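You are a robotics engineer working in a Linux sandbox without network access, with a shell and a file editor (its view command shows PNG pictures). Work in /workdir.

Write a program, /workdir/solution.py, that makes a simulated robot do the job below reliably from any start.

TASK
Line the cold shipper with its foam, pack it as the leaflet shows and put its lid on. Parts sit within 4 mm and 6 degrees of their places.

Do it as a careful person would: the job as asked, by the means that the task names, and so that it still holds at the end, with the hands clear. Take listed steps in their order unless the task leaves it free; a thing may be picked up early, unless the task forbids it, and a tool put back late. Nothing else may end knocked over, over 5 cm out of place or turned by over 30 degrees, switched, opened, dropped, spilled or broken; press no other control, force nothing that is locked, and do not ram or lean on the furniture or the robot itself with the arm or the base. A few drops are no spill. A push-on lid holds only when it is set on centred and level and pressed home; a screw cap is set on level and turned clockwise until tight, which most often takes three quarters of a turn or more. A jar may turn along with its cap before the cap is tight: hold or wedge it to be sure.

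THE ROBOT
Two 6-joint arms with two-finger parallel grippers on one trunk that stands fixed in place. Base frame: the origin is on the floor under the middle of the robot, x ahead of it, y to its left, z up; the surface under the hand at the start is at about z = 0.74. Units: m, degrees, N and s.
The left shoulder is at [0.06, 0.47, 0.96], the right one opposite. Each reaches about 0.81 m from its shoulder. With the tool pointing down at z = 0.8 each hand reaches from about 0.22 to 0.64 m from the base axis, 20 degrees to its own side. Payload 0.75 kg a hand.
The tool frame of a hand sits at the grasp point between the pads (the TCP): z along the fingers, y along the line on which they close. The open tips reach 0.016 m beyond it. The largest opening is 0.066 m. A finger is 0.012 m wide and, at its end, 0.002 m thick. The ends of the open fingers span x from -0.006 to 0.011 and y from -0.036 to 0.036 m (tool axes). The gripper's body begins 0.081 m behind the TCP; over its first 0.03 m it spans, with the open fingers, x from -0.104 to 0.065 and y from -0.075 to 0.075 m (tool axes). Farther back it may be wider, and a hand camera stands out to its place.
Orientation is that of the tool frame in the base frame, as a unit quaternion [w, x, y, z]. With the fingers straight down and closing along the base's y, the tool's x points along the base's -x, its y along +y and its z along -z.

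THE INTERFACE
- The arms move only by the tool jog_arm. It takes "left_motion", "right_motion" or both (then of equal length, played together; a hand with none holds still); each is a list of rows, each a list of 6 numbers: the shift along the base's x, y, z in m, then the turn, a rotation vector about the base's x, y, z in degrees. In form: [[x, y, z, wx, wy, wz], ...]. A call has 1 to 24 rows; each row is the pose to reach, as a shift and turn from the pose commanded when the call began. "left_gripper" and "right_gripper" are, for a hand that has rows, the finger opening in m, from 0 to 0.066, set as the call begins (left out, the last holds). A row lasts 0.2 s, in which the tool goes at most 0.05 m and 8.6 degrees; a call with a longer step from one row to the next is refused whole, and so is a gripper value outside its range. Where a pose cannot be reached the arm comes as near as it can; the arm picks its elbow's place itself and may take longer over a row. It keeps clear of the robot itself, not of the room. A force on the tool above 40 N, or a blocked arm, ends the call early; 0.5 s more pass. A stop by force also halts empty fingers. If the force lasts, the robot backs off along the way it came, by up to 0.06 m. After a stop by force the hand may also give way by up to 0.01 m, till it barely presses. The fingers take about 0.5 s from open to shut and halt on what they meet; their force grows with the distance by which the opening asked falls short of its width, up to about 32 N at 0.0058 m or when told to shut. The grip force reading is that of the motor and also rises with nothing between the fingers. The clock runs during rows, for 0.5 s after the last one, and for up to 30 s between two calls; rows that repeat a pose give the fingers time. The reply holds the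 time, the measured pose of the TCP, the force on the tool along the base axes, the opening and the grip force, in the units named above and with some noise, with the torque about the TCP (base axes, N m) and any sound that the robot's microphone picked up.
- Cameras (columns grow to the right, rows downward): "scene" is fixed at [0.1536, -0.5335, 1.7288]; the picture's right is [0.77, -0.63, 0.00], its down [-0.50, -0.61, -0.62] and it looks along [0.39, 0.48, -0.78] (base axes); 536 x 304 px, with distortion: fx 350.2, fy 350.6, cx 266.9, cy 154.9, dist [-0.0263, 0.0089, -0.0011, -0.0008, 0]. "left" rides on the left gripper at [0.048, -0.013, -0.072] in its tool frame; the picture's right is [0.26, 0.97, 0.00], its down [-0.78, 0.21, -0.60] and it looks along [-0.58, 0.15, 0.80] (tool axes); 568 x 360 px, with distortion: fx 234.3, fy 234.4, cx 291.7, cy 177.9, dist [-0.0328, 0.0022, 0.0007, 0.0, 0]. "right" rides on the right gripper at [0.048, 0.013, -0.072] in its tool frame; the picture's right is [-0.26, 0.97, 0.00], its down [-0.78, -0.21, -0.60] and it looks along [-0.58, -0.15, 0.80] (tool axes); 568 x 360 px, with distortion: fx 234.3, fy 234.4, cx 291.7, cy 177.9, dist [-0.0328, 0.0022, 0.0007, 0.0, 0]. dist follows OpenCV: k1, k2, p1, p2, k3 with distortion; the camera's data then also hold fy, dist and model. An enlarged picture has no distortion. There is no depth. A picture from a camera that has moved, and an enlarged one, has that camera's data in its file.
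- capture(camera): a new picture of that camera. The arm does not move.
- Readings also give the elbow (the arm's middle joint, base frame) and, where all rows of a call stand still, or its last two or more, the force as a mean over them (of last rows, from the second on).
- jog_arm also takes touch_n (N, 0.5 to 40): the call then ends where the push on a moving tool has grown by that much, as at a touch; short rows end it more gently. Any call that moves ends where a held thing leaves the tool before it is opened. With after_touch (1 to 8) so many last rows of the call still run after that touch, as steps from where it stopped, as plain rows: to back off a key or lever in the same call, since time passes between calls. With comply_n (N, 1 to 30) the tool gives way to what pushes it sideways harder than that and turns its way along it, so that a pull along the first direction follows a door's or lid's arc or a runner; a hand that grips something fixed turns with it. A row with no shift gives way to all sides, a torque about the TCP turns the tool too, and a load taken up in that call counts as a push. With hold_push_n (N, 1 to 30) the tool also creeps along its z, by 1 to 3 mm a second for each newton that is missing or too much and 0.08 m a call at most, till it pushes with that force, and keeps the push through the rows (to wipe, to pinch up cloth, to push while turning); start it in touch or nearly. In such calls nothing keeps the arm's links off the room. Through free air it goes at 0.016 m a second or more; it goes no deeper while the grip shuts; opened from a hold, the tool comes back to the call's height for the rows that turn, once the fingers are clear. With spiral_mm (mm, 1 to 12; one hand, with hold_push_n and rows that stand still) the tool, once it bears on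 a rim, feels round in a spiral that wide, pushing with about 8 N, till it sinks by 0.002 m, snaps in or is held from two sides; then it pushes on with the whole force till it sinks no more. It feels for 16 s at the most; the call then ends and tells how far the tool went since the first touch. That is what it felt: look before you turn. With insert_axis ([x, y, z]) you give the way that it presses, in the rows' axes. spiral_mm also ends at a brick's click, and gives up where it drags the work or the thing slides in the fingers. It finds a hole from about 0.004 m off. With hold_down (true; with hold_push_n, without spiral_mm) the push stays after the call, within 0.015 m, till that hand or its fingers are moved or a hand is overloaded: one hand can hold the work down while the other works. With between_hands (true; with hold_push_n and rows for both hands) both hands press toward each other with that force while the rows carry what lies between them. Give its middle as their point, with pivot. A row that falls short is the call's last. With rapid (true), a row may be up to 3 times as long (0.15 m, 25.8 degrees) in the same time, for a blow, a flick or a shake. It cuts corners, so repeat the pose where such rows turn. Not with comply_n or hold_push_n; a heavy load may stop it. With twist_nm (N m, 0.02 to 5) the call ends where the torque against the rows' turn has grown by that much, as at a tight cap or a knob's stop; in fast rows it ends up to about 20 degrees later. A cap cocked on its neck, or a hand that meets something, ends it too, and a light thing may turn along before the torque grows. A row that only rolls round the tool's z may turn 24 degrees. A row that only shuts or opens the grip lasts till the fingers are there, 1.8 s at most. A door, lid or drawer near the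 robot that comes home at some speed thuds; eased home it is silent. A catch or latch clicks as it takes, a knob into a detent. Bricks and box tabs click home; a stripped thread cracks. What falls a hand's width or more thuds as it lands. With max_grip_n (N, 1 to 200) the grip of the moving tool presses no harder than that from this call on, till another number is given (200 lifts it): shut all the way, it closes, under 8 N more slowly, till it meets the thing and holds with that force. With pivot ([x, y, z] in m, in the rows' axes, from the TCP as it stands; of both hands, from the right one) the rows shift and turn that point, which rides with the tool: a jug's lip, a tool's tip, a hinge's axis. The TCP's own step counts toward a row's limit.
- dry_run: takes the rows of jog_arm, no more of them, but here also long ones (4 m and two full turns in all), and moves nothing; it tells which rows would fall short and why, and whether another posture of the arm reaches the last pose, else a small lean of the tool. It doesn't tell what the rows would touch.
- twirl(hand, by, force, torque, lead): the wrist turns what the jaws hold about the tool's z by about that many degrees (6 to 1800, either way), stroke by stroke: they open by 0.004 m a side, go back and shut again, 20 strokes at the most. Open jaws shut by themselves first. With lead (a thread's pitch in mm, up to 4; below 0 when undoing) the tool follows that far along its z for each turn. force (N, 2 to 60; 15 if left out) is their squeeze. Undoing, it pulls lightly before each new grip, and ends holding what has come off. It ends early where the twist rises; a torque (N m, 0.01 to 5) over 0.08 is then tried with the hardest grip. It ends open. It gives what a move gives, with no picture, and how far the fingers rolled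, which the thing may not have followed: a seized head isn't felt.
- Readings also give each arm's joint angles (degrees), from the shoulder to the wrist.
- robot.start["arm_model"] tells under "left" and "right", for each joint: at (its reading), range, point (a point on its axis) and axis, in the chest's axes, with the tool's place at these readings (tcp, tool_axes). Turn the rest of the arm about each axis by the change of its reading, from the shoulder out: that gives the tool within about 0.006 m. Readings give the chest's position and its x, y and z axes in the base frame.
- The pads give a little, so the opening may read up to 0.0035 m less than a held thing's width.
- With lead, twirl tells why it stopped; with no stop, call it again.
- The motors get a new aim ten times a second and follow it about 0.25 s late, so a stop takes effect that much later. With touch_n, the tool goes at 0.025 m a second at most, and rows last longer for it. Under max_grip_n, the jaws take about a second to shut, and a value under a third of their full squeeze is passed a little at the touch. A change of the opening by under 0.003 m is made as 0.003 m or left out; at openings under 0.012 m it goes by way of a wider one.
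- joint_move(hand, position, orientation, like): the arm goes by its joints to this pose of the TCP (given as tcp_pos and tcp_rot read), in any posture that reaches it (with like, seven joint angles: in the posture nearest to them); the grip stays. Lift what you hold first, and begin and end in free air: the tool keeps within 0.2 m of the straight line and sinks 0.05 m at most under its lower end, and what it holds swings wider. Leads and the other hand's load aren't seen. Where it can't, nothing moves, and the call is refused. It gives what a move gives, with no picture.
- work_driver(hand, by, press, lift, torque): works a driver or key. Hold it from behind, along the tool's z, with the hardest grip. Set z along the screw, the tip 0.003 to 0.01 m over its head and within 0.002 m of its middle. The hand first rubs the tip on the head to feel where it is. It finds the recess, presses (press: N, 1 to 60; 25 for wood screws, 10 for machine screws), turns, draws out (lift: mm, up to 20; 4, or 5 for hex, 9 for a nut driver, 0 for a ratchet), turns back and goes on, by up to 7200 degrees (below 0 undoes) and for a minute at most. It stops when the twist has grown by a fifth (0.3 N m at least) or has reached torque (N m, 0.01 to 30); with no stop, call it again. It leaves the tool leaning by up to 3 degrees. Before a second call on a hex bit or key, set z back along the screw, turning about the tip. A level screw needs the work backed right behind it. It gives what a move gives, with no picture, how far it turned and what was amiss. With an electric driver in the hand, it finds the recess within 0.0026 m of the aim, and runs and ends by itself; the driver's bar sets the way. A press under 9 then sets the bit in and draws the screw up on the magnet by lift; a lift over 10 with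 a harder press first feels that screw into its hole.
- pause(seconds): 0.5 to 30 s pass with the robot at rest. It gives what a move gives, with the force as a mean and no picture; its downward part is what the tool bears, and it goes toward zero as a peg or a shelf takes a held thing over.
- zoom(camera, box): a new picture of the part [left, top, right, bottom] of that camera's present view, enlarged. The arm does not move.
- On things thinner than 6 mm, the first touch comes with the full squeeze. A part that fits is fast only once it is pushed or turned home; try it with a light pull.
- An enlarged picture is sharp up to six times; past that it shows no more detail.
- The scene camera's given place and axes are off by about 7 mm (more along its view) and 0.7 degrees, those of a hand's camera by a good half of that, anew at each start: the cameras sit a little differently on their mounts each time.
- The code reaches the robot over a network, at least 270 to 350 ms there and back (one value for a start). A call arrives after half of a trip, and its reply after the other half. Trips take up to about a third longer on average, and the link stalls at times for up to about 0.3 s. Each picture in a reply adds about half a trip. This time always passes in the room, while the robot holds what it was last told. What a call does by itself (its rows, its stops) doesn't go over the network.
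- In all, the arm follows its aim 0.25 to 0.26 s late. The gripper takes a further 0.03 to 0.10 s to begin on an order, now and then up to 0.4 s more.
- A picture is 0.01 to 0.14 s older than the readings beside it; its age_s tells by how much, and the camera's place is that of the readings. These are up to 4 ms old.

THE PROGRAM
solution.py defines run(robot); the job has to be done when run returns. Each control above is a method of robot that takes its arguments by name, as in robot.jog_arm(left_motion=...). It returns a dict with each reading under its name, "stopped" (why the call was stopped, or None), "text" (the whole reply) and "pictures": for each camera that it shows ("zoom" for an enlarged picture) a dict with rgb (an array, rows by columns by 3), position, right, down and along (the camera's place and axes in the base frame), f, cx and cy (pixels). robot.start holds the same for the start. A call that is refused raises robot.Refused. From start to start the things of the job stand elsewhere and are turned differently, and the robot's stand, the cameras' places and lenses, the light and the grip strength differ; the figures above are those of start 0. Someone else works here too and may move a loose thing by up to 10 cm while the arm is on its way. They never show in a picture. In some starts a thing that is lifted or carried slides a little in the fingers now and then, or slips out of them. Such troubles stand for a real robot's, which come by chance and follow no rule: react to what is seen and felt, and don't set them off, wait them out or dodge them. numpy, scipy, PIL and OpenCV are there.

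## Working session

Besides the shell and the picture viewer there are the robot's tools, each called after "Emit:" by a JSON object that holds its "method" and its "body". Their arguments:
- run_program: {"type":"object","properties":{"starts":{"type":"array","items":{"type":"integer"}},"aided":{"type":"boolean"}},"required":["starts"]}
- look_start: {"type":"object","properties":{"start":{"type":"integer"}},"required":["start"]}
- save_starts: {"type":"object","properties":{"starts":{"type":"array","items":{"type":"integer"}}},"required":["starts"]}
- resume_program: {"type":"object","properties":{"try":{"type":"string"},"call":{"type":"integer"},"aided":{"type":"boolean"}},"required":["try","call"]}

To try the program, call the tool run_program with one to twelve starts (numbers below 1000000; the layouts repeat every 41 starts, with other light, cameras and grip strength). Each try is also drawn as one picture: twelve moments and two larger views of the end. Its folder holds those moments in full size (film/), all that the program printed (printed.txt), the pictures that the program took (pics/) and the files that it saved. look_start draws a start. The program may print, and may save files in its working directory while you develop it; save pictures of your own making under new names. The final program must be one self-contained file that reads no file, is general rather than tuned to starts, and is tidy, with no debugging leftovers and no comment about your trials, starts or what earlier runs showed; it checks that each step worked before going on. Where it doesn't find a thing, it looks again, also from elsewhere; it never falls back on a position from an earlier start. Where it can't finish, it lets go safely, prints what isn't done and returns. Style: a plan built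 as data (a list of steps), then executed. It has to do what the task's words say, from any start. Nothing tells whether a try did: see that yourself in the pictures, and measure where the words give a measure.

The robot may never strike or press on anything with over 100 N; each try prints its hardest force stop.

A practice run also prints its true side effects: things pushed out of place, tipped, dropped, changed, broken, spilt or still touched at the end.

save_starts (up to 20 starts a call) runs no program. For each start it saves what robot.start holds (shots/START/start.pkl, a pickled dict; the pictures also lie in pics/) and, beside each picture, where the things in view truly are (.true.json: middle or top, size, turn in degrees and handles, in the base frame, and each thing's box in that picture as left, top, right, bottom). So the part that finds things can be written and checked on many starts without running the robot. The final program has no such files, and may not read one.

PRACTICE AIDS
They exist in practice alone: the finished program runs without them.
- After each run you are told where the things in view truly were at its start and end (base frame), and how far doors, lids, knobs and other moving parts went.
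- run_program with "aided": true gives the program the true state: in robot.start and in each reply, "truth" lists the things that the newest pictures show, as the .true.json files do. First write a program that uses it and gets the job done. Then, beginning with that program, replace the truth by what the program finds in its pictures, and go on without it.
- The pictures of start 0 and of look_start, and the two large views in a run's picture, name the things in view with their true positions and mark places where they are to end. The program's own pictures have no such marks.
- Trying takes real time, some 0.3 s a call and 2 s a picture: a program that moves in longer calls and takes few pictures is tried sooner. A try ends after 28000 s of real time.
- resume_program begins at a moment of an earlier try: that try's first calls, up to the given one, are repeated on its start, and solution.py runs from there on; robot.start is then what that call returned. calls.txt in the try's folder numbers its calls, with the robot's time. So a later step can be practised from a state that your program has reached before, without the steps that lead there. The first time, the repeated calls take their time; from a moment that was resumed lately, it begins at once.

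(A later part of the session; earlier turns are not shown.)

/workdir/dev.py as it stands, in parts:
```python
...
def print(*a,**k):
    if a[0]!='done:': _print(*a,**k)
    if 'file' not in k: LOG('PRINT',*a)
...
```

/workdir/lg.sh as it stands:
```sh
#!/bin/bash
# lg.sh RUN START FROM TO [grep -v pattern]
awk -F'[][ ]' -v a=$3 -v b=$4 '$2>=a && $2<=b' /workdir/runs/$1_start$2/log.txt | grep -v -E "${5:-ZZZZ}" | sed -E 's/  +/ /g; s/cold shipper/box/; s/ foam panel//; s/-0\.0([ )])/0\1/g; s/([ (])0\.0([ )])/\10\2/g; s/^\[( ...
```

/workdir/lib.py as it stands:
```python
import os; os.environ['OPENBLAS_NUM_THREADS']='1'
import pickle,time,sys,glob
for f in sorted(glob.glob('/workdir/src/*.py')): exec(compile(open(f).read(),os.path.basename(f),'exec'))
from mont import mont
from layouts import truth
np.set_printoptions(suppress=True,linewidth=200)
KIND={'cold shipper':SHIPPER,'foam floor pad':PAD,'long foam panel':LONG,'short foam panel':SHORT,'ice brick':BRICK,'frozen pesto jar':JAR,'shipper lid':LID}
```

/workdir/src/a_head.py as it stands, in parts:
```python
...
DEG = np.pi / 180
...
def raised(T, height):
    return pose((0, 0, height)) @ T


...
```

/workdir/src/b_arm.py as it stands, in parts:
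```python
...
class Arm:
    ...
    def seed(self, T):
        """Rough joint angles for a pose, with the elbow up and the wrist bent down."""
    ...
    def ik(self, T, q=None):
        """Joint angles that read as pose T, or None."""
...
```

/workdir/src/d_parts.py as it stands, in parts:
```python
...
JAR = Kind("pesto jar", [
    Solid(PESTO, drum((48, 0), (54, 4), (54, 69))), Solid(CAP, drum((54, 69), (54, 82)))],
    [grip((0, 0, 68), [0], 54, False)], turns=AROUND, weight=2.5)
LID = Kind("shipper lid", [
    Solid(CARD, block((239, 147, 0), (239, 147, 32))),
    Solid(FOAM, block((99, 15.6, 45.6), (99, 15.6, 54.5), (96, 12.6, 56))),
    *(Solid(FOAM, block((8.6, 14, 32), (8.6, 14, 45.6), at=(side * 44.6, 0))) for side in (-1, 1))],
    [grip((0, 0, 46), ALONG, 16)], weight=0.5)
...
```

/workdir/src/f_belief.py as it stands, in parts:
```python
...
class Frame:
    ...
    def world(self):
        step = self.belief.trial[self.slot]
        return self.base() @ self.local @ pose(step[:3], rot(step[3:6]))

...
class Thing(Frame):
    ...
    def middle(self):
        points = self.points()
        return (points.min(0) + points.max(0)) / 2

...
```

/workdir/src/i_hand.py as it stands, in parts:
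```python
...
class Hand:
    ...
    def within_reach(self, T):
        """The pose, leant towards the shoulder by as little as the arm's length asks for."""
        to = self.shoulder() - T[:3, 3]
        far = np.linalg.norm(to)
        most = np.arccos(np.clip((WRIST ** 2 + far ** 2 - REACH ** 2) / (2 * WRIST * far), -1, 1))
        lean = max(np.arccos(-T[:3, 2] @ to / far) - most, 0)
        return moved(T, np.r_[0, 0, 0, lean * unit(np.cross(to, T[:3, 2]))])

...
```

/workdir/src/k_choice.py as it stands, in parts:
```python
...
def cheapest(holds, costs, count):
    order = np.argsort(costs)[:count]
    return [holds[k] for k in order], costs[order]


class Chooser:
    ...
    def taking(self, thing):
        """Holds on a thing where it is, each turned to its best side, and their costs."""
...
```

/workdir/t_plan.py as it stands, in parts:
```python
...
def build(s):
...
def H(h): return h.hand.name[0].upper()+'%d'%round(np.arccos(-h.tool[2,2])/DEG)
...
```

Emit:
{"method": "run_program", "body": {"starts": [0,1,4,5,7,10,11,15,23,28], "aided": true}}

```text
start 0: the program ran to its end; ended at 759 s after 443 calls; force stops 0; side effects: none; picture: runs/017_start0/film.png
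truly, at the start (base frame, m): cold shipper middle [0.44, 0.048, 0.781], turned -7.0 degrees; foam floor pad middle [0.391, 0.381, 0.784], turned -84.0 degrees; long foam panel middle [0.64, 0.38, 0.788], turned -90.0 degrees; short foam panel middle [0.53, 0.444, 0.788], turned -90.0 degrees; ice brick middle [0.509, -0.118, 0.784], turned -85.0 degrees; frozen pesto jar middle [0.499, -0.294, 0.781], turned 72.0 degrees; long foam panel middle [0.585, 0.38, 0.788], turned -90.0 degrees; short foam panel middle [0.53, 0.316, 0.788], turned -90.0 degrees; ice brick middle [0.4, -0.111, 0.784], turned -76.0 degrees; frozen pesto jar middle [0.323, -0.246, 0.781], turned -32.0 degrees; shipper lid middle [0.744, -0.284, 0.768], turned -98.0 degrees; frozen sausage stromboli middle [0.525, -0.458, 0.756], turned -87.0 degrees
truly, at the end (base frame, m): cold shipper middle [0.381, 0.089, 0.781], turned -97.0 degrees; foam floor pad middle [0.381, 0.089, 0.788], turned -97.0 degrees; long foam panel middle [0.322, 0.096, 0.804], turned -97.0 degrees; short foam panel middle [0.393, 0.194, 0.804], turned -7.0 degrees; ice brick middle [0.391, 0.167, 0.8], turned 83.0 degrees; frozen pesto jar middle [0.385, 0.126, 0.797], turned 64.0 degrees; long foam panel middle [0.439, 0.081, 0.804], turned -97.0 degrees; short foam panel middle [0.369, -0.016, 0.804], turned -6.0 degrees; ice brick middle [0.372, 0.011, 0.8], turned -97.0 degrees; frozen pesto jar middle [0.376, 0.054, 0.797], turned 9.0 degrees; shipper lid middle [0.744, -0.284, 0.768], turned -98.0 degrees
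truly, parts that move: brown pizza box lid flap turns from 90 (shut) to 0 (open) degrees: 0 at the start, 0 to 0 on the way, 0 at the end; brown pizza box left lid wing turns from 90 (shut) to 0 (open) degrees: 0 at the start, 0 to 0 on the way, 0 at the end; brown pizza box lid turns from 90 (shut) to 0 (open) degrees: -0 at the start, -0 to -0 on the way, -0 at the end; brown pizza box back wall turns from 90 (shut) to 0 (open) degrees: -0 at the start, -0 to -0 on the way, -0 at the end; brown pizza box right lid wing turns from 90 (shut) to 0 (open) degrees: 0 at the start, 0 to 0 on the way, 0 at the end
trouble: the right hand cannot reach [ 0.746 -0.287  0.855]
trouble: the right hand cannot reach [ 0.746 -0.287  0.855]
trouble: the right hand cannot reach [ 0.746 -0.287  0.855]
trouble: the right hand cannot reach [ 0.746 -0.287  0.855]
trouble: the right hand cannot reach [ 0.745 -0.288  0.855]
trouble: the right hand cannot reach [ 0.745 -0.288  0.855]
trouble: the right hand cannot reach [ 0.746 -0.286  0.855]
trouble: the right hand cannot reach [ 0.746 -0.286  0.855]
NOT done: put the lid on
calls 443 pics 166 clock 759 real 676 cpu 60

start 1: the program ran to its end; ended at 703 s after 423 calls; force stops 0; side effects: none; picture: runs/017_start1/film.png
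truly, at the start (base frame, m): cold shipper middle [0.416, 0.098, 0.781], turned 56.0 degrees; foam floor pad middle [0.354, 0.376, 0.784], turned -95.0 degrees; long foam panel middle [0.59, 0.38, 0.788], turned -90.0 degrees; short foam panel middle [0.48, 0.444, 0.788], turned -90.0 degrees; ice brick middle [0.492, -0.088, 0.784], turned -119.0 degrees; frozen pesto jar middle [0.611, -0.024, 0.781], turned -63.0 degrees; long foam panel middle [0.535, 0.38, 0.788], turned -90.0 degrees; short foam panel middle [0.48, 0.316, 0.788], turned -90.0 degrees; ice brick middle [0.384, -0.104, 0.784], turned -90.0 degrees; frozen pesto jar middle [0.296, -0.229, 0.781], turned 20.0 degrees; shipper lid middle [0.618, -0.291, 0.768], turned 27.0 degrees
truly, at the end (base frame, m): cold shipper middle [0.318, 0.065, 0.781], turned 86.0 degrees; foam floor pad middle [0.318, 0.065, 0.788], turned -94.0 degrees; long foam panel middle [0.378, 0.061, 0.804], turned -94.0 degrees; short foam panel middle [0.313, -0.04, 0.804], turned -4.0 degrees; ice brick middle [0.312, -0.014, 0.8], turned -94.0 degrees; frozen pesto jar middle [0.316, 0.029, 0.797], turned -119.0 degrees; long foam panel middle [0.259, 0.07, 0.804], turned -94.0 degrees; frozen pesto jar middle [0.321, 0.101, 0.797], turned 57.0 degrees; shipper lid middle [0.32, 0.065, 0.852], turned 86.0 degrees; frozen sausage stromboli middle [0.475, -0.458, 0.756], turned -87.0 degrees; brown pizza box lid flap middle [0.43, -0.542, 0.741], turned to 0.0 degrees (shut 90.0, open 0.0)
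truly, parts that move: brown pizza box lid flap turns from 90 (shut) to 0 (open) degrees: 0 at the start, 0 to 0 on the way, 0 at the end; brown pizza box left lid wing turns from 90 (shut) to 0 (open) degrees: 0 at the start, 0 to 0 on the way, 0 at the end; brown pizza box lid turns from 90 (shut) to 0 (open) degrees: -0 at the start, -0 to -0 on the way, -0 at the end; brown pizza box left back ear turns from 90 (shut) to 0 (open) degrees: 0 at the start, 0 to 0 on the way, 0 at the end; brown pizza box back wall turns from 90 (shut) to 0 (open) degrees: -0 at the start, -0 to -0 on the way, -0 at the end; brown pizza box right lid wing turns from 90 (shut) to 0 (open) degrees: 0 at the start, 0 to 0 on the way, 0 at the end
calls 423 pics 167 clock 703 real 654 cpu 55

start 4: the program ran to its end; ended at 752 s after 433 calls; force stops 0; side effects: none; picture: runs/017_start4/film.png
truly, at the start (base frame, m): cold shipper middle [0.471, 0.15, 0.781], turned -110.0 degrees; foam floor pad middle [0.4, 0.455, 0.784], turned -81.0 degrees; long foam panel middle [0.64, 0.43, 0.788], turned -90.0 degrees; short foam panel middle [0.53, 0.494, 0.788], turned -90.0 degrees; ice brick middle [0.492, -0.043, 0.784], turned -108.0 degrees; frozen pesto jar middle [0.335, -0.185, 0.781], turned -173.0 degrees; long foam panel middle [0.585, 0.43, 0.788], turned -90.0 degrees; short foam panel middle [0.53, 0.366, 0.788], turned -90.0 degrees; ice brick middle [0.418, -0.124, 0.784], turned -97.0 degrees; frozen pesto jar middle [0.47, -0.237, 0.781], turned -57.0 degrees; shipper lid middle [0.682, -0.209, 0.768], turned 93.0 degrees
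truly, at the end (base frame, m): cold shipper middle [0.397, 0.151, 0.781], turned -110.0 degrees; foam floor pad middle [0.397, 0.151, 0.788], turned -110.0 degrees; long foam panel middle [0.453, 0.131, 0.804], turned -110.0 degrees; short foam panel middle [0.361, 0.053, 0.804], turned 161.0 degrees; ice brick middle [0.423, 0.228, 0.8], turned 71.0 degrees; frozen pesto jar middle [0.408, 0.186, 0.797], turned 97.0 degrees; long foam panel middle [0.34, 0.171, 0.804], turned -110.0 degrees; short foam panel middle [0.433, 0.25, 0.804], turned -19.0 degrees; ice brick middle [0.37, 0.076, 0.8], turned -110.0 degrees; frozen pesto jar middle [0.384, 0.117, 0.797], turned -127.0 degrees; shipper lid middle [0.682, -0.209, 0.768], turned 93.0 degrees; frozen sausage stromboli middle [0.525, -0.408, 0.756], turned -87.0 degrees; brown pizza box lid flap middle [0.48, -0.492, 0.741], turned to 0.0 degrees (shut 90.0, open 0.0)
truly, parts that move: brown pizza box lid flap turns from 90 (shut) to 0 (open) degrees: 0 at the start, 0 to 0 on the way, 0 at the end; brown pizza box left lid wing turns from 90 (shut) to 0 (open) degrees: 0 at the start, 0 to 0 on the way, 0 at the end; brown pizza box lid turns from 90 (shut) to 0 (open) degrees: -0 at the start, -0 to -0 on the way, -0 at the end; brown pizza box left back ear turns from 90 (shut) to 0 (open) degrees: 0 at the start, 0 to 0 on the way, 0 at the end; brown pizza box left side turns from 90 (shut) to 0 (open) degrees: 0 at the start, 0 to 0 on the way, 0 at the end; brown pizza box back wall turns from 90 (shut) to 0 (open) degrees: -0 at the start, -0 to -0 on the way, -0 at the end; brown pizza box right lid wing turns from 90 (shut) to 0 (open) degrees: 0 at the start, 0 to 0 on the way, 0 at the end
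trouble: the right hand cannot reach [ 0.683 -0.22   0.855]
trouble: the right hand cannot reach [ 0.683 -0.22   0.855]
trouble: the right hand cannot reach [ 0.684 -0.219  0.83 ]
trouble: the right hand cannot reach [ 0.684 -0.219  0.855]
trouble: the right hand cannot reach [ 0.684 -0.221  0.855]
trouble: the right hand cannot reach [ 0.684 -0.221  0.855]
trouble: the right hand cannot reach [ 0.684 -0.219  0.855]
trouble: the right hand cannot reach [ 0.684 -0.219  0.855]
NOT done: put the lid on
calls 433 pics 167 clock 752 real 647 cpu 57

start 5: the program ran to its end; ended at 729 s after 432 calls; force stops 0; side effects: none; picture: runs/017_start5/film.png
truly, at the start (base frame, m): cold shipper middle [0.538, 0.046, 0.781], turned 1.0 degrees; foam floor pad middle [0.445, 0.405, 0.784], turned -86.0 degrees; long foam panel middle [0.69, 0.38, 0.788], turned -90.0 degrees; short foam panel middle [0.58, 0.444, 0.788], turned -90.0 degrees; ice brick middle [0.432, -0.109, 0.784], turned -87.0 degrees; frozen pesto jar middle [0.494, -0.257, 0.781], turned -96.0 degrees; long foam panel middle [0.635, 0.38, 0.788], turned -90.0 degrees; short foam panel middle [0.58, 0.316, 0.788], turned -90.0 degrees; ice brick middle [0.462, -0.171, 0.784], turned -75.0 degrees; frozen pesto jar middle [0.405, -0.309, 0.781], turned 90.0 degrees; shipper lid middle [0.631, -0.243, 0.768], turned -93.0 degrees
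truly, at the end (base frame, m): cold shipper middle [0.415, 0.117, 0.781], turned -88.0 degrees; foam floor pad middle [0.416, 0.117, 0.788], turned -88.0 degrees; long foam panel middle [0.355, 0.116, 0.804], turned -88.0 degrees; short foam panel middle [0.412, 0.222, 0.804], turned 2.0 degrees; ice brick middle [0.418, 0.038, 0.8], turned -88.0 degrees; frozen pesto jar middle [0.494, -0.257, 0.781], turned -96.0 degrees; long foam panel middle [0.475, 0.12, 0.804], turned -88.0 degrees; short foam panel middle [0.418, 0.011, 0.804], turned 2.0 degrees; ice brick middle [0.414, 0.167, 0.783], turned 92.0 degrees; frozen pesto jar middle [0.405, -0.309, 0.781], turned 90.0 degrees; shipper lid middle [0.631, -0.243, 0.768], turned -93.0 degrees
truly, parts that move: brown pizza box lid flap turns from 90 (shut) to 0 (open) degrees: 0 at the start, 0 to 0 on the way, 0 at the end; brown pizza box left lid wing turns from 90 (shut) to 0 (open) degrees: 0 at the start, 0 to 0 on the way, 0 at the end; brown pizza box left back ear turns from 90 (shut) to 0 (open) degrees: 0 at the start, 0 to 0 on the way, 0 at the end; brown pizza box left side turns from 90 (shut) to 0 (open) degrees: 0 at the start, 0 to 0 on the way, 0 at the end; brown pizza box lid turns from 90 (shut) to 0 (open) degrees: -0 at the start, -0 to -0 on the way, -0 at the end; brown pizza box back wall turns from 90 (shut) to 0 (open) degrees: -0 at the start, -0 to -0 on the way, -0 at the end
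trouble: stopped in row 5 (left hand): the held thing left the tool; the commanded pose is now the measured one
trouble: the fingers did not close on the ice brick
trouble: the fingers did not close on the ice brick
trouble: the fingers did not close on the ice brick
trouble: the fingers did not close on the ice brick
trouble: the fingers did not close on the ice brick
trouble: the fingers did not close on the ice brick
NOT done: put the second ice brick in its slot
NOT done: put the first jar in its pocket
NOT done: put the second jar in its pocket
NOT done: put the lid on
calls 432 pics 163 clock 729 real 625 cpu 60

start 7: the program ran to its end; ended at 1061 s after 737 calls; force stops 0; side effects: ship carton is still touched; ship lid is still touched; picture: runs/017_start7/film.png
truly, at the start (base frame, m): cold shipper middle [0.51, -0.012, 0.781], turned -98.0 degrees; foam floor pad middle [0.368, 0.26, 0.784], turned -90.0 degrees; long foam panel middle [0.59, 0.28, 0.788], turned -90.0 degrees; short foam panel middle [0.48, 0.344, 0.788], turned -90.0 degrees; ice brick middle [0.344, -0.202, 0.784], turned -84.0 degrees; frozen pesto jar middle [0.376, -0.377, 0.781], turned -167.0 degrees; long foam panel middle [0.535, 0.28, 0.788], turned -90.0 degrees; short foam panel middle [0.48, 0.216, 0.788], turned -90.0 degrees; ice brick middle [0.393, -0.264, 0.784], turned -81.0 degrees; frozen pesto jar middle [0.358, -0.124, 0.781], turned 100.0 degrees; shipper lid middle [0.566, -0.347, 0.768], turned -91.0 degrees
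truly, at the end (base frame, m): cold shipper middle [0.298, -0.002, 0.781], turned -175.0 degrees; long foam panel middle [0.302, -0.062, 0.804], turned 5.0 degrees; shipper lid middle [0.298, -0.001, 0.856], turned -175.0 degrees; frozen sausage stromboli middle [0.475, -0.558, 0.756], turned -87.0 degrees
truly, parts that move: brown pizza box lid flap turns from 90 (shut) to 0 (open) degrees: 0 at the start, 0 to 0 on the way, 0 at the end; brown pizza box left lid wing turns from 90 (shut) to 0 (open) degrees: 0 at the start, 0 to 0 on the way, 0 at the end; brown pizza box lid turns from 90 (shut) to 0 (open) degrees: -0 at the start, -0 to -0 on the way, -0 at the end; brown pizza box back wall turns from 90 (shut) to 0 (open) degrees: -0 at the start, -0 to -0 on the way, -0 at the end; brown pizza box right lid wing turns from 90 (shut) to 0 (open) degrees: 0 at the start, 0 to 0 on the way, 0 at the end
trouble: the shipper has been moved
NOT done: put the lid on
calls 737 pics 332 clock 1060 real 1509 cpu 114

start 10: the program ran to its end; ended at 611 s after 398 calls; force stops 0; side effects: none; picture: runs/017_start10/film.png
truly, at the start (base frame, m): cold shipper middle [0.409, 0.047, 0.781], turned -62.0 degrees; foam floor pad middle [0.372, 0.346, 0.784], turned -89.0 degrees; long foam panel middle [0.59, 0.33, 0.788], turned -90.0 degrees; short foam panel middle [0.48, 0.394, 0.788], turned -90.0 degrees; ice brick middle [0.304, -0.14, 0.784], turned -74.0 degrees; frozen pesto jar middle [0.336, -0.28, 0.781], turned -148.0 degrees; long foam panel middle [0.535, 0.33, 0.788], turned -90.0 degrees; short foam panel middle [0.48, 0.266, 0.788], turned -90.0 degrees; ice brick middle [0.328, -0.203, 0.784], turned -95.0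 degrees; frozen pesto jar middle [0.356, -0.408, 0.781], turned 38.0 degrees; shipper lid middle [0.561, -0.304, 0.768], turned -117.0 degrees
truly, at the end (base frame, m): cold shipper middle [0.319, 0.045, 0.781], turned -92.0 degrees; foam floor pad middle [0.32, 0.046, 0.788], turned -91.0 degrees; long foam panel middle [0.26, 0.046, 0.804], turned -91.0 degrees; short foam panel middle [0.322, 0.15, 0.804], turned -1.0 degrees; ice brick middle [0.318, -0.033, 0.8], turned -92.0 degrees; frozen pesto jar middle [0.32, 0.01, 0.797], turned -52.0 degrees; long foam panel middle [0.379, 0.042, 0.804], turned -91.0 degrees; short foam panel middle [0.318, -0.061, 0.804], turned -1.0 degrees; ice brick middle [0.321, 0.125, 0.8], turned -92.0 degrees; frozen pesto jar middle [0.32, 0.082, 0.797], turned 0.0 degrees; shipper lid middle [0.322, 0.043, 0.852], turned -91.0 degrees; frozen sausage stromboli middle [0.475, -0.508, 0.756], turned -87.0 degrees
truly, parts that move: brown pizza box lid flap turns from 90 (shut) to 0 (open) degrees: 0 at the start, 0 to 0 on the way, 0 at the end; brown pizza box left lid wing turns from 90 (shut) to 0 (open) degrees: 0 at the start, 0 to 0 on the way, 0 at the end; brown pizza box lid turns from 90 (shut) to 0 (open) degrees: -0 at the start, -0 to -0 on the way, -0 at the end; brown pizza box left back ear turns from 90 (shut) to 0 (open) degrees: 0 at the start, 0 to 0 on the way, 0 at the end; brown pizza box back wall turns from 90 (shut) to 0 (open) degrees: -0 at the start, -0 to -0 on the way, -0 at the end; brown pizza box right lid wing turns from 90 (shut) to 0 (open) degrees: 0 at the start, 0 to 0 on the way, 0 at the end
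calls 398 pics 167 clock 611 real 595 cpu 54

start 11: the program ran to its end; ended at 784 s after 463 calls; force stops 0; side effects: none; picture: runs/017_start11/film.png
truly, at the start (base frame, m): cold shipper middle [0.579, 0.085, 0.781], turned 87.0 degrees; foam floor pad middle [0.385, 0.35, 0.784], turned -95.0 degrees; long foam panel middle [0.64, 0.38, 0.788], turned -90.0 degrees; short foam panel middle [0.53, 0.444, 0.788], turned -90.0 degrees; ice brick middle [0.443, -0.084, 0.784], turned -80.0 degrees; frozen pesto jar middle [0.318, -0.127, 0.781], turned 112.0 degrees; long foam panel middle [0.585, 0.38, 0.788], turned -90.0 degrees; short foam panel middle [0.53, 0.316, 0.788], turned -90.0 degrees; ice brick middle [0.446, -0.21, 0.784], turned -100.0 degrees; frozen pesto jar middle [0.403, -0.007, 0.781], turned -161.0 degrees; shipper lid middle [0.585, -0.219, 0.768], turned -93.0 degrees
truly, at the end (base frame, m): cold shipper middle [0.415, 0.208, 0.781], turned 117.0 degrees; shipper lid middle [0.416, 0.209, 0.852], turned -62.0 degrees
truly, parts that move: brown pizza box lid flap turns from 90 (shut) to 0 (open) degrees: 0 at the start, 0 to 0 on the way, 0 at the end; brown pizza box left lid wing turns from 90 (shut) to 0 (open) degrees: 0 at the start, 0 to 0 on the way, 0 at the end; brown pizza box left back ear turns from 90 (shut) to 0 (open) degrees: 0 at the start, 0 to 0 on the way, 0 at the end; brown pizza box lid turns from 90 (shut) to 0 (open) degrees: -0 at the start, -0 to -0 on the way, -0 at the end; brown pizza box left side turns from 90 (shut) to 0 (open) degrees: 0 at the start, 0 to 0 on the way, 0 at the end; brown pizza box back wall turns from 90 (shut) to 0 (open) degrees: -0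 at the start, -0 to -0 on the way, -0 at the end; brown pizza box right lid wing turns from 90 (shut) to 0 (open) degrees: 0 at the start, 0 to 0 on the way, 0 at the end
calls 463 pics 185 clock 784 real 720 cpu 59

start 15: the program ran to its end; ended at 695 s after 428 calls; force stops 0; side effects: none; picture: runs/017_start15/film.png
truly, at the start (base frame, m): cold shipper middle [0.513, -0.045, 0.781], turned 12.0 degrees; foam floor pad middle [0.361, 0.342, 0.784], turned -104.0 degrees; long foam panel middle [0.59, 0.33, 0.788], turned -90.0 degrees; short foam panel middle [0.48, 0.394, 0.788], turned -90.0 degrees; ice brick middle [0.31, -0.108, 0.784], turned -93.0 degrees; frozen pesto jar middle [0.314, -0.341, 0.781], turned 55.0 degrees; long foam panel middle [0.535, 0.33, 0.788], turned -90.0 degrees; short foam panel middle [0.48, 0.266, 0.788], turned -90.0 degrees; ice brick middle [0.318, -0.199, 0.784], turned -84.0 degrees; frozen pesto jar middle [0.415, -0.309, 0.781], turned -26.0 degrees; shipper lid middle [0.617, -0.328, 0.768], turned 111.0 degrees
truly, at the end (base frame, m): cold shipper middle [0.36, 0.061, 0.781], turned 72.0 degrees; foam floor pad middle [0.36, 0.061, 0.788], turned -108.0 degrees; long foam panel middle [0.417, 0.043, 0.804], turned -108.0 degrees; short foam panel middle [0.327, -0.04, 0.804], turned -18.0 degrees; ice brick middle [0.384, 0.136, 0.8], turned 72.0 degrees; frozen pesto jar middle [0.35, 0.027, 0.797], turned 46.0 degrees; long foam panel middle [0.304, 0.08, 0.804], turned -108.0 degrees; short foam panel middle [0.394, 0.161, 0.804], turned -18.0 degrees; ice brick middle [0.335, -0.014, 0.8], turned -107.0 degrees; frozen pesto jar middle [0.371, 0.095, 0.797], turned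 -30.0 degrees; shipper lid middle [0.362, 0.061, 0.852], turned -108.0 degrees; frozen sausage stromboli middle [0.475, -0.508, 0.756], turned -87.0 degrees
truly, parts that move: brown pizza box lid flap turns from 90 (shut) to 0 (open) degrees: 0 at the start, 0 to 0 on the way, 0 at the end; brown pizza box left lid wing turns from 90 (shut) to 0 (open) degrees: 0 at the start, 0 to 0 on the way, 0 at the end; brown pizza box lid turns from 90 (shut) to 0 (open) degrees: -0 at the start, -0 to -0 on the way, -0 at the end; brown pizza box left back ear turns from 90 (shut) to 0 (open) degrees: 0 at the start, 0 to 0 on the way, 0 at the end; brown pizza box back wall turns from 90 (shut) to 0 (open) degrees: -0 at the start, -0 to -0 on the way, -0 at the end; brown pizza box right lid wing turns from 90 (shut) to 0 (open) degrees: 0 at the start, 0 to 0 on the way, 0 at the end
calls 428 pics 173 clock 695 real 651 cpu 53

start 23: the program ran to its end; ended at 642 s after 370 calls; force stops 0; side effects: none; picture: runs/017_start23/film.png
truly, at the start (base frame, m): cold shipper middle [0.437, 0.115, 0.781], turned -8.0 degrees; foam floor pad middle [0.391, 0.341, 0.784], turned -92.0 degrees; long foam panel middle [0.64, 0.33, 0.788], turned -90.0 degrees; short foam panel middle [0.53, 0.394, 0.788], turned -90.0 degrees; ice brick middle [0.477, -0.059, 0.784], turned -75.0 degrees; frozen pesto jar middle [0.64, 0.044, 0.781], turned -36.0 degrees; long foam panel middle [0.585, 0.33, 0.788], turned -90.0 degrees; short foam panel middle [0.53, 0.266, 0.788], turned -90.0 degrees; ice brick middle [0.459, -0.13, 0.784], turned -123.0 degrees; frozen pesto jar middle [0.317, -0.226, 0.781], turned -90.0 degrees; shipper lid middle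 [0.612, -0.274, 0.768], turned -82.0 degrees
truly, at the end (base frame, m): cold shipper middle [0.382, -0.002, 0.781], turned 78.0 degrees; foam floor pad middle [0.382, -0.002, 0.788], turned -101.0 degrees; long foam panel middle [0.441, -0.015, 0.804], turned 78.0 degrees; short foam panel middle [0.361, -0.106, 0.804], turned -12.0 degrees; ice brick middle [0.398, 0.074, 0.8], turned 79.0 degrees; frozen pesto jar middle [0.64, 0.044, 0.781], turned -36.0 degrees; long foam panel middle [0.324, 0.009, 0.804], turned 79.0 degrees; short foam panel middle [0.403, 0.101, 0.804], turned -12.0 degrees; ice brick middle [0.366, -0.079, 0.8], turned 79.0 degrees; frozen pesto jar middle [0.317, -0.226, 0.781], turned -90.0 degrees; shipper lid middle [0.612, -0.274, 0.768], turned -82.0 degrees; frozen sausage stromboli middle [0.525, -0.508, 0.756], turned -87.0 degrees; brown pizza box lid flap middle [0.48, -0.592, 0.741], turned to 0.0 degrees (shut 90.0, open 0.0)
truly, parts that move: brown pizza box lid flap turns from 90 (shut) to 0 (open) degrees: 0 at the start, 0 to 0 on the way, 0 at the end; brown pizza box left lid wing turns from 90 (shut) to 0 (open) degrees: 0 at the start, 0 to 0 on the way, 0 at the end; brown pizza box lid turns from 90 (shut) to 0 (open) degrees: -0 at the start, -0 to -0 on the way, -0 at the end; brown pizza box back wall turns from 90 (shut) to 0 (open) degrees: -0 at the start, -0 to -0 on the way, -0 at the end
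trouble: the right hand cannot reach [0.634 0.033 0.887]
trouble: the right hand cannot reach [0.634 0.033 0.887]
trouble: the right hand cannot reach [0.635 0.032 0.887]
trouble: the right hand cannot reach [0.635 0.032 0.887]
trouble: the right hand cannot reach [0.635 0.032 0.887]
trouble: the right hand cannot reach [0.636 0.032 0.887]
trouble: the right hand cannot reach [0.636 0.032 0.887]
NOT done: put the first jar in its pocket
NOT done: put the second jar in its pocket
NOT done: put the lid on
calls 370 pics 148 clock 642 real 600 cpu 71

start 28: the program ran to its end; ended at 536 s after 326 calls; force stops 0; side effects: none; picture: runs/017_start28/film.png
truly, at the start (base frame, m): cold shipper middle [0.527, 0.035, 0.781], turned -110.0 degrees; foam floor pad middle [0.418, 0.323, 0.784], turned -90.0 degrees; long foam panel middle [0.64, 0.33, 0.788], turned -90.0 degrees; short foam panel middle [0.53, 0.394, 0.788], turned -90.0 degrees; ice brick middle [0.451, -0.151, 0.784], turned -71.0 degrees; frozen pesto jar middle [0.361, -0.083, 0.781], turned 5.0 degrees; long foam panel middle [0.585, 0.33, 0.788], turned -90.0 degrees; short foam panel middle [0.53, 0.266, 0.788], turned -90.0 degrees; ice brick middle [0.436, -0.216, 0.784], turned -80.0 degrees; frozen pesto jar middle [0.427, -0.317, 0.781], turned -146.0 degrees; shipper lid middle [0.602, -0.305, 0.768], turned -91.0 degrees
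truly, at the end (base frame, m): cold shipper middle [0.405, 0.079, 0.781], turned 175.0 degrees; foam floor pad middle [0.406, 0.079, 0.788], turned 175.0 degrees; long foam panel middle [0.4, 0.019, 0.804], turned -5.0 degrees; short foam panel middle [0.301, 0.086, 0.804], turned -95.0 degrees; ice brick middle [0.485, 0.071, 0.8], turned -5.0 degrees; frozen pesto jar middle [0.339, -0.084, 0.781], turned 28.0 degrees; long foam panel middle [0.411, 0.138, 0.804], turned -5.0 degrees; short foam panel middle [0.51, 0.07, 0.804], turned -95.0 degrees; ice brick middle [0.326, 0.085, 0.8], turned -5.0 degrees; frozen pesto jar middle [0.427, -0.317, 0.781], turned -146.0 degrees; shipper lid middle [0.602, -0.305, 0.768], turned -91.0 degrees
truly, parts that move: brown pizza box lid flap turns from 90 (shut) to 0 (open) degrees: 0 at the start, 0 to 0 on the way, 0 at the end; brown pizza box left lid wing turns from 90 (shut) to 0 (open) degrees: 0 at the start, 0 to 0 on the way, 0 at the end; brown pizza box left back ear turns from 90 (shut) to 0 (open) degrees: 0 at the start, 0 to 0 on the way, 0 at the end; brown pizza box lid turns from 90 (shut) to 0 (open) degrees: -0 at the start, -0 to -0 on the way, -0 at the end; brown pizza box back wall turns from 90 (shut) to 0 (open) degrees: -0 at the start, -0 to -0 on the way, -0 at the end
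trouble: no hand can bring the short foam panel to its seat
trouble: no hand can bring the short foam panel to its seat
trouble: no hand can bring the short foam panel to its seat
trouble: no hand can bring the short foam panel to its seat
trouble: no hand can bring the short foam panel to its seat
trouble: no hand can bring the short foam panel to its seat
NOT done: stand the second short panel in
NOT done: put the first jar in its pocket
NOT done: put the second jar in its pocket
NOT done: put the lid on
calls 326 pics 127 clock 536 real 493 cpu 48
```

```bash
cd /workdir && grep -h GRASP runs/017_start{0,4}/log.txt | grep lid | cut -c1-100 | sed -n '1p;3p;9p;11p'; grep -h GRASP runs/017_start23/log.txt | tail -1; cat > t_reach.py <<'EOF'
from t_plan import *
for s,kind in ((0,LID),(4,LID),(23,JAR)):
    j=build(s); w=j.world; c=j.chooser
    th=max([t for t in w.things if t.kind is kind],key=lambda t:t.middle()[0])
    holds,cost=cheapest(*c.taking(th),4)
    print(s,np.round(w.hands[1].arm.limits/DEG).tolist())
    for h,k in zip(holds,cost):
        for dz in (0,0.06):
            T=h.hand.within_reach(raised(th.world()@h.tool,dz)); q=h.hand.arm.ik(T)
            print(H(h),'%.1f'%k,dz,'head %.0f'%(np.arctan2(-T[0,1],T[1,1])/DEG),None if q is None else np.round(q/DEG),np.round(h.hand.arm.seed(T)/DEG))
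EOF
python3 t_reach.py
```

```text
[442 752] GRASP shipper lid right (0.746 -0.287 0.793) head 82 lean 40 w16
[442 752] GRASP shipper lid right (0.746 -0.287 0.793) head 82 lean 40 w16
[428 734] GRASP shipper lid right (0.683 -0.220 0.793) head 92 lean 50 w16
[428 734] GRASP shipper lid right (0.683 -0.219 0.793) head 92 lean 40 w16
[352 592] GRASP cold shipper left (0.437 0.113 0.817) head -99 lean 10 w12
0 [[-171.0, 171.0], [-100.0, 66.0], [24.0, 174.0], [-171.0, 171.0], [12.0, 122.0], [-171.0, 171.0]]
R40 9.6 0 head 67 [  6.  72.  32.  45.  48. -90.] [  6.  72.  32.   0.  77. -67.]
R40 9.6 0.06 head 67 [  6.  66.  32.  43.  53. -86.] [  6.  66.  32.   0.  82. -68.]
R40 9.6 0 head 67 [  6.  72.  32.  45.  48. -90.] [  6.  72.  32.   0.  77. -67.]
R40 9.6 0.06 head 67 [  6.  66.  32.  43.  53. -86.] [  6.  66.  32.   0.  82. -68.]
R30 9.7 0 head 69 [  9.  70.  32.  33.  47. -83.] [  9.  70.  32.   0.  78. -67.]
R30 9.7 0.06 head 68 [  8.  65.  32.  32.  52. -80.] [  8.  65.  32.   0.  84. -67.]
R30 9.7 0 head 69 [  9.  70.  32.  33.  47. -83.] [  9.  70.  32.   0.  78. -67.]
R30 9.7 0.06 head 68 [  8.  65.  32.  32.  52. -80.] [  8.  65.  32.   0.  84. -67.]
4 [[-171.0, 171.0], [-100.0, 66.0], [24.0, 174.0], [-171.0, 171.0], [12.0, 122.0], [-171.0, 171.0]]
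R30 6.8 0 head 85 [ 15.  69.  32.  32.  60. -86.] [ 15.  69.  32.   0.  79. -74.]
R30 6.8 0.06 head 85 [ 15.  63.  32.  31.  64. -83.] [ 15.  63.  32.   0.  85. -74.]
R30 6.8 0 head 85 [ 15.  69.  32.  32.  60. -86.] [ 15.  69.  32.   0.  79. -74.]
R30 6.8 0.06 head 85 [ 15.  63.  32.  31.  64. -83.] [ 15.  63.  32.   0.  85. -74.]
R20 7.0 0 head 87 [ 17.  68.  32.  21.  59. -80.] [ 17.  68.  32.   0.  81. -73.]
R20 7.0 0.06 head 86 [ 17.  62.  32.  21.  63. -78.] [ 17.  62.  32.   0.  86. -72.]
R20 7.0 0 head 87 [ 17.  68.  32.  21.  59. -80.] [ 17.  68.  32.   0.  81. -73.]
R20 7.0 0.06 head 86 [ 17.  62.  32.  21.  63. -78.] [ 17.  62.  32.   0.  86. -72.]
23 [[-171.0, 171.0], [-100.0, 66.0], [24.0, 174.0], [-171.0, 171.0], [12.0, 122.0], [-171.0, 171.0]]
R74 11.6 0 head 54 [  37.   75.   38.  109.   17. -115.] [ 37.  74.  38.   0.  68. -17.]
R74 11.6 0.06 head 54 [  37.   66.   43.   98.   16. -103.] [ 37.  66.  43.   0.  71. -17.]
L30 104.2 0 head -36 [36. 67. 32. -0. 44.  0.] [36. 67. 32.  0. 81.  0.]
L30 104.2 0.06 head -36 [36. 62. 32. -0. 48.  0.] [36. 62. 32.  0. 87.  0.]
L40 104.6 0 head -64 [ 30.  69.  32.  30.  45. -49.] [ 30.  68.  32.   0.  80. -34.]
L40 104.6 0.06 head -64 [ 30.  63.  32.  28.  49. -46.] [ 30.  63.  32.   0.  85. -34.]
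L50 105.8 0 head -76 [ 27.  71.  32.  51.  47. -77.] [ 27.  71.  32.   0.  77. -51.]
L50 105.8 0.06 head -76 [ 27.  65.  32.  48.  51. -72.] [ 27.  65.  32.   0.  83. -51.]
```

```bash
cd /workdir && grep -E "GRASP|PLACED|PRINT|TEXT" runs/017_start7/log.txt | cut -c1-170 | tail -24
```

```text
[476 744] PLACED shipper lid est(-1.2 -0.7 116.2) yaw 0.0 tilt 2.1 true(-0.1 -1.0 116.0) yaw 0 tilt 2
[476 744] GRASP shipper lid right (0.297 0.002 0.882) head 6 lean 8 w16
[513 786] PLACED shipper lid est(-0.9 -0.1 116.2) yaw 0.1 tilt 2.1 true(0.1 1.0 116.0) yaw 1 tilt 2
[513 786] GRASP shipper lid right (0.298 0.001 0.882) head 6 lean 2 w16
[551 831] PLACED shipper lid est(-1.1 -1.1 116.2) yaw -0.1 tilt 2.1 true(-0.1 -1.0 116.0) yaw 0 tilt 2
[551 831] GRASP shipper lid left (0.297 0.003 0.882) head 6 lean 2 w16
[598 895] PLACED shipper lid est(-0.3 -0.3 116.9) yaw -0.2 tilt 2.0 true(-1.1 -0.9 116.0) yaw 0 tilt 2
[598 895] GRASP shipper lid left (0.295 0.000 0.883) head 5 lean 8 w16
[643 947] PLACED shipper lid est(-0.3 -0.7 116.5) yaw -0.3 tilt 2.0 true(-1.1 -0.9 116.0) yaw 0 tilt 2
[643 947] GRASP shipper lid left (0.295 0.000 0.883) head 5 lean 8 w16
[686 995] PLACED shipper lid est(-0.4 0.1 116.3) yaw -0.2 tilt 2.0 true(0.0 0.0 116.0) yaw 0 tilt 2
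[686 995] GRASP shipper lid left (0.296 -0.001 0.882) head 5 lean 2 w16
[735 1051] PLACED shipper lid est(-0.2 -0.7 116.6) yaw -0.3 tilt 2.0 true(-0.1 -1.0 116.0) yaw 0 tilt 2
[737 1060] PRINT done: lay the floor pad in
[737 1060] PRINT done: stand the first long panel in
[737 1060] PRINT done: stand the second long panel in
[737 1060] PRINT done: stand the first short panel in
[737 1060] PRINT done: stand the second short panel in
[737 1060] PRINT done: put the first ice brick in its slot
[737 1060] PRINT done: put the second ice brick in its slot
[737 1060] PRINT done: put the first jar in its pocket
[737 1060] PRINT done: put the second jar in its pocket
[737 1060] PRINT NOT done: put the lid on
[737 1060] PRINT calls 737 pics 332 clock 1060 real 1509 cpu 114
```

```bash
cd /workdir && grep -E "GRASP cold|PLACED|PRINT|TEXT" runs/017_start7/log.txt | cut -c1-170 | head -14; echo; grep -E "PLACED|PRINT|TEXT" runs/017_start28/log.txt | cut -c1-170 | head -8
```

```text
[38 75] GRASP cold shipper right (0.575 -0.024 0.807) head 82 lean 40 w3
[85 174] PLACED foam floor pad est(-0.2 -0.2 48.2) yaw -0.1 tilt 0.2 true(0.0 0.0 48.0) yaw 0 tilt 0
[119 227] PLACED long foam panel est(0.3 59.8 64.3) yaw 0.4 tilt 0.6 true(1.8 58.8 64.0) yaw 0 tilt 0
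[156 282] PLACED long foam panel est(-0.7 -59.5 63.4) yaw -0.3 tilt 0.5 true(-1.0 -57.7 64.0) yaw 0 tilt 0
[192 333] PLACED short foam panel est(104.4 1.4 63.9) yaw -0.2 tilt 0.7 true(104.8 1.6 64.0) yaw 0 tilt 0
[192 333] GRASP cold shipper left (0.417 0.032 0.817) head -98 lean 10 w12
[243 413] PLACED short foam panel est(-106.1 1.7 64.0) yaw -0.7 tilt 1.0 true(-106.7 1.0 64.0) yaw 0 tilt 1
[280 468] PLACED ice brick est(77.4 -0.4 60.3) yaw -0.2 tilt 0.7 true(76.5 1.0 60.0) yaw 0 tilt 0
[299 506] PRINT trouble: the shipper has been moved
[324 537] PLACED ice brick est(-81.2 -0.2 60.4) yaw -0.3 tilt 0.3 true(-81.5 -0.5 60.0) yaw 0 tilt 0
[360 589] PLACED pesto jar est(33.2 -0.0 56.2) yaw 15.1 tilt 0.6 true(32.1 -0.4 57.0) yaw -43 tilt 0
[401 647] PLACED pesto jar est(-38.2 0.3 56.3) yaw 0.0 tilt 0.2 true(-39.1 0.4 57.0) yaw 23 tilt 0
[442 705] PLACED shipper lid est(-1.6 -0.4 116.5) yaw 0.2 tilt 2.1 true(0.0 0.0 116.0) yaw 1 tilt 2
[476 744] PLACED shipper lid est(-1.2 -0.7 116.2) yaw 0.0 tilt 2.1 true(-0.1 -1.0 116.0) yaw 0 tilt 2

[62 120] PLACED foam floor pad est(0.2 -0.7 48.3) yaw -0.2 tilt 0.1 true(0.0 0.0 48.0) yaw -1 tilt 0
[96 166] PLACED long foam panel est(-0.2 58.1 64.1) yaw 0.2 tilt 0.2 true(-0.1 58.2 64.0) yaw 1 tilt 0
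[137 225] PLACED long foam panel est(0.4 -59.3 64.1) yaw 0.1 tilt 0.7 true(1.1 -58.1 64.0) yaw 0 tilt 0
[174 278] PLACED short foam panel est(105.9 0.6 64.0) yaw -0.2 tilt 0.5 true(106.3 1.3 64.0) yaw 0 tilt 0
[210 330] PLACED short foam panel est(-105.6 -3.0 64.8) yaw -0.3 tilt 1.9 true(-104.2 -2.1 64.0) yaw 0 tilt 0
[271 427] PLACED ice brick est(80.7 -0.5 59.9) yaw 0.2 tilt 0.2 true(81.4 -0.9 60.0) yaw 0 tilt 0
[324 521] PLACED ice brick est(-79.3 -0.6 59.8) yaw -0.3 tilt 0.5 true(-79.2 -0.9 60.0) yaw 0 tilt 0
[324 521] PRINT trouble: no hand can bring the short foam panel to its seat
```

```bash
cd /workdir && n=$(grep "left the tool" runs/017_start5/log.txt | head -1 | sed -E 's/^\[([0-9]+).*/\1/'); ./lg.sh 017 5 $((n-4)) $((n+26)) "mem|BAD|fit (rack|pesto|shipper)"; ls runs/017_start5/film
```

```text
241 glide l (381 -80 853) by (-0 -0 -10) miss (-0.1 0.6 -0.6 0.1 0 0.1) F (-0 -0 3) w43.0
242 glide l (381 -80 833) by (-0 1 -21) miss (-0.1 -0.5 -0.8 0 -0.1 -0.1) F (0 -1 3) w43.0
243 fit ice brick [l98] q0.98 w0.96 s38 z2.4 d(0.7 0.5 0 0 0 -0.2) err(-2.4 0.2 0.5) yaw -0.3 tilt 0.0/0
245 TEXT jog_arm [stopped in row 5 (left hand): the held thing left the tool; the commanded pose is now the measured one]
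246 PRINT trouble: stopped in row 5 (left hand): the held thing left the tool; the commanded pose is now the measured one
248 glide l (382 -80 901) by (0 0 35) miss (-0.4 0 1.3 0.1 0.1 -0.1) F (2 -2 -5) w42.7
250 glide l (383 -81 960) by (0 0 59) miss (-1.1 -1.0 2.0 -0.4 0 -0.2) F (0 -1 -4) w42.7
252 glide l (240 700 1020) by (-144 780 62) miss (-0.9 0.6 -1.7 -0.1 0.4 0) F (-3 -5 -4) w42.7
255 glide r (240 -700 1020) by (-130 -311 16) miss (0.6 0.5 -0.5 -0.4 -0.1 0.1) F (-3 6 -4) w65.9
256 fit box [s99] q0.88 w0.78 s31 z1.5 d(-0.2 0 0 0 0 0) err(-0.8 -1.7 0) yaw -0.3 tilt 0.0/0
256 fit ice brick [s99] q1.00 w1.00 s12 z0.3 d(0 0 0 0.0 0 0) err(-3.4 -1.5 0.5) yaw -1.2 tilt 0.0/0
257 fit ice brick [s100] q0.99 w0.99 s36 z0.5 d(1.7 -1.5 0 0 0 1.3) err(-4.1 -1.8 0.5) yaw -0.8 tilt 0.0/0
257 search ice brick 99 (0.379 -0.081) 1
257 fit ice brick [s100] q0.99 w0.99 s36 z0.5 d(0 0 0 0 0 0.0) err(-4.1 -1.8 0.5) yaw -0.8 tilt 0.0/0
258 glide l (300 200 1050) by (59 -500 28) miss (0 0.2 -0.6 0 -0.1 0.1) F (-4 5 -2) w42.7
259 fit box [l101] q0.94 w0.92 s31 z1.9 d(0 -0.1 0 0 0 0) err(-1.9 -2.0 0) yaw -0.3 tilt 0.0/0
260 glide r (300 -200 1050) by (61 501 29) miss (0.5 0.9 1.3 0 -0.2 0) F (-6 -7 -2) w65.9
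261 fit ice brick [r102] q0.99 w0.98 s29 z3.1 d(0 0.2 0 0 0 0.1) err(-4.3 -1.6 0.5) yaw -0.7 tilt 0.0/0
261 fit ice brick [r102] q0.96 w0.94 s32 z1.7 d(-0.1 -0.1 0 0.0 0 0) err(-3.7 -1.4 0.5) yaw -1.2 tilt 0.0/0
261 GRASP ice brick left (0.378 -0.080 0.833) head -74 lean 20 w17
263 glide r (370 -390 1000) by (69 -188 -48) miss (0 -0.1 -1.0 0 -0.4 0) F (-7 1 -2) w65.9
264 glide l (378 -80 893) by (78 -280 -157) miss (3.5 -0.2 0.7 0 -0.5 0.1) F (-9 14 -0) w65.7
265 glide l (378 -80 888) by (3 -0 -5) miss (-1.0 -0.5 -0.1 0.2 0.2 -0.1) F (0 -1 4) w65.7
268 fit ice brick [l103, s104, r105] q0.96 w0.94 s112 z3.4 d(0.4 0.5 0 0.0 0 0) err(-4.2 -0.9 0.5) yaw -0.8 tilt 0.0/0
269 glide l (379 -79 863) by (1 2 -26) miss (-2.2 -0.6 -1.0 0.1 0.3 -0.1) F (0 -1 3) w42.7
270 glide l (379 -79 853) by (-2 -1 -11) miss (-0.8 -0.6 1.5 -0.3 -0.2 0.2) F (0 1 2) w42.7
271 glide l (379 -79 833) by (-1 -1 -18) miss (-1.7 -0.1 -0.2 -0.1 -0.1 0) F (1 -0 3) w42.7
00_0s.png
01_34s.png
02_64s.png
03_99s.png
04_133s.png
05_185s.png
06_233s.png
07_327s.png
08_405s.png
09_539s.png
10_631s.png
11_729s.png
```

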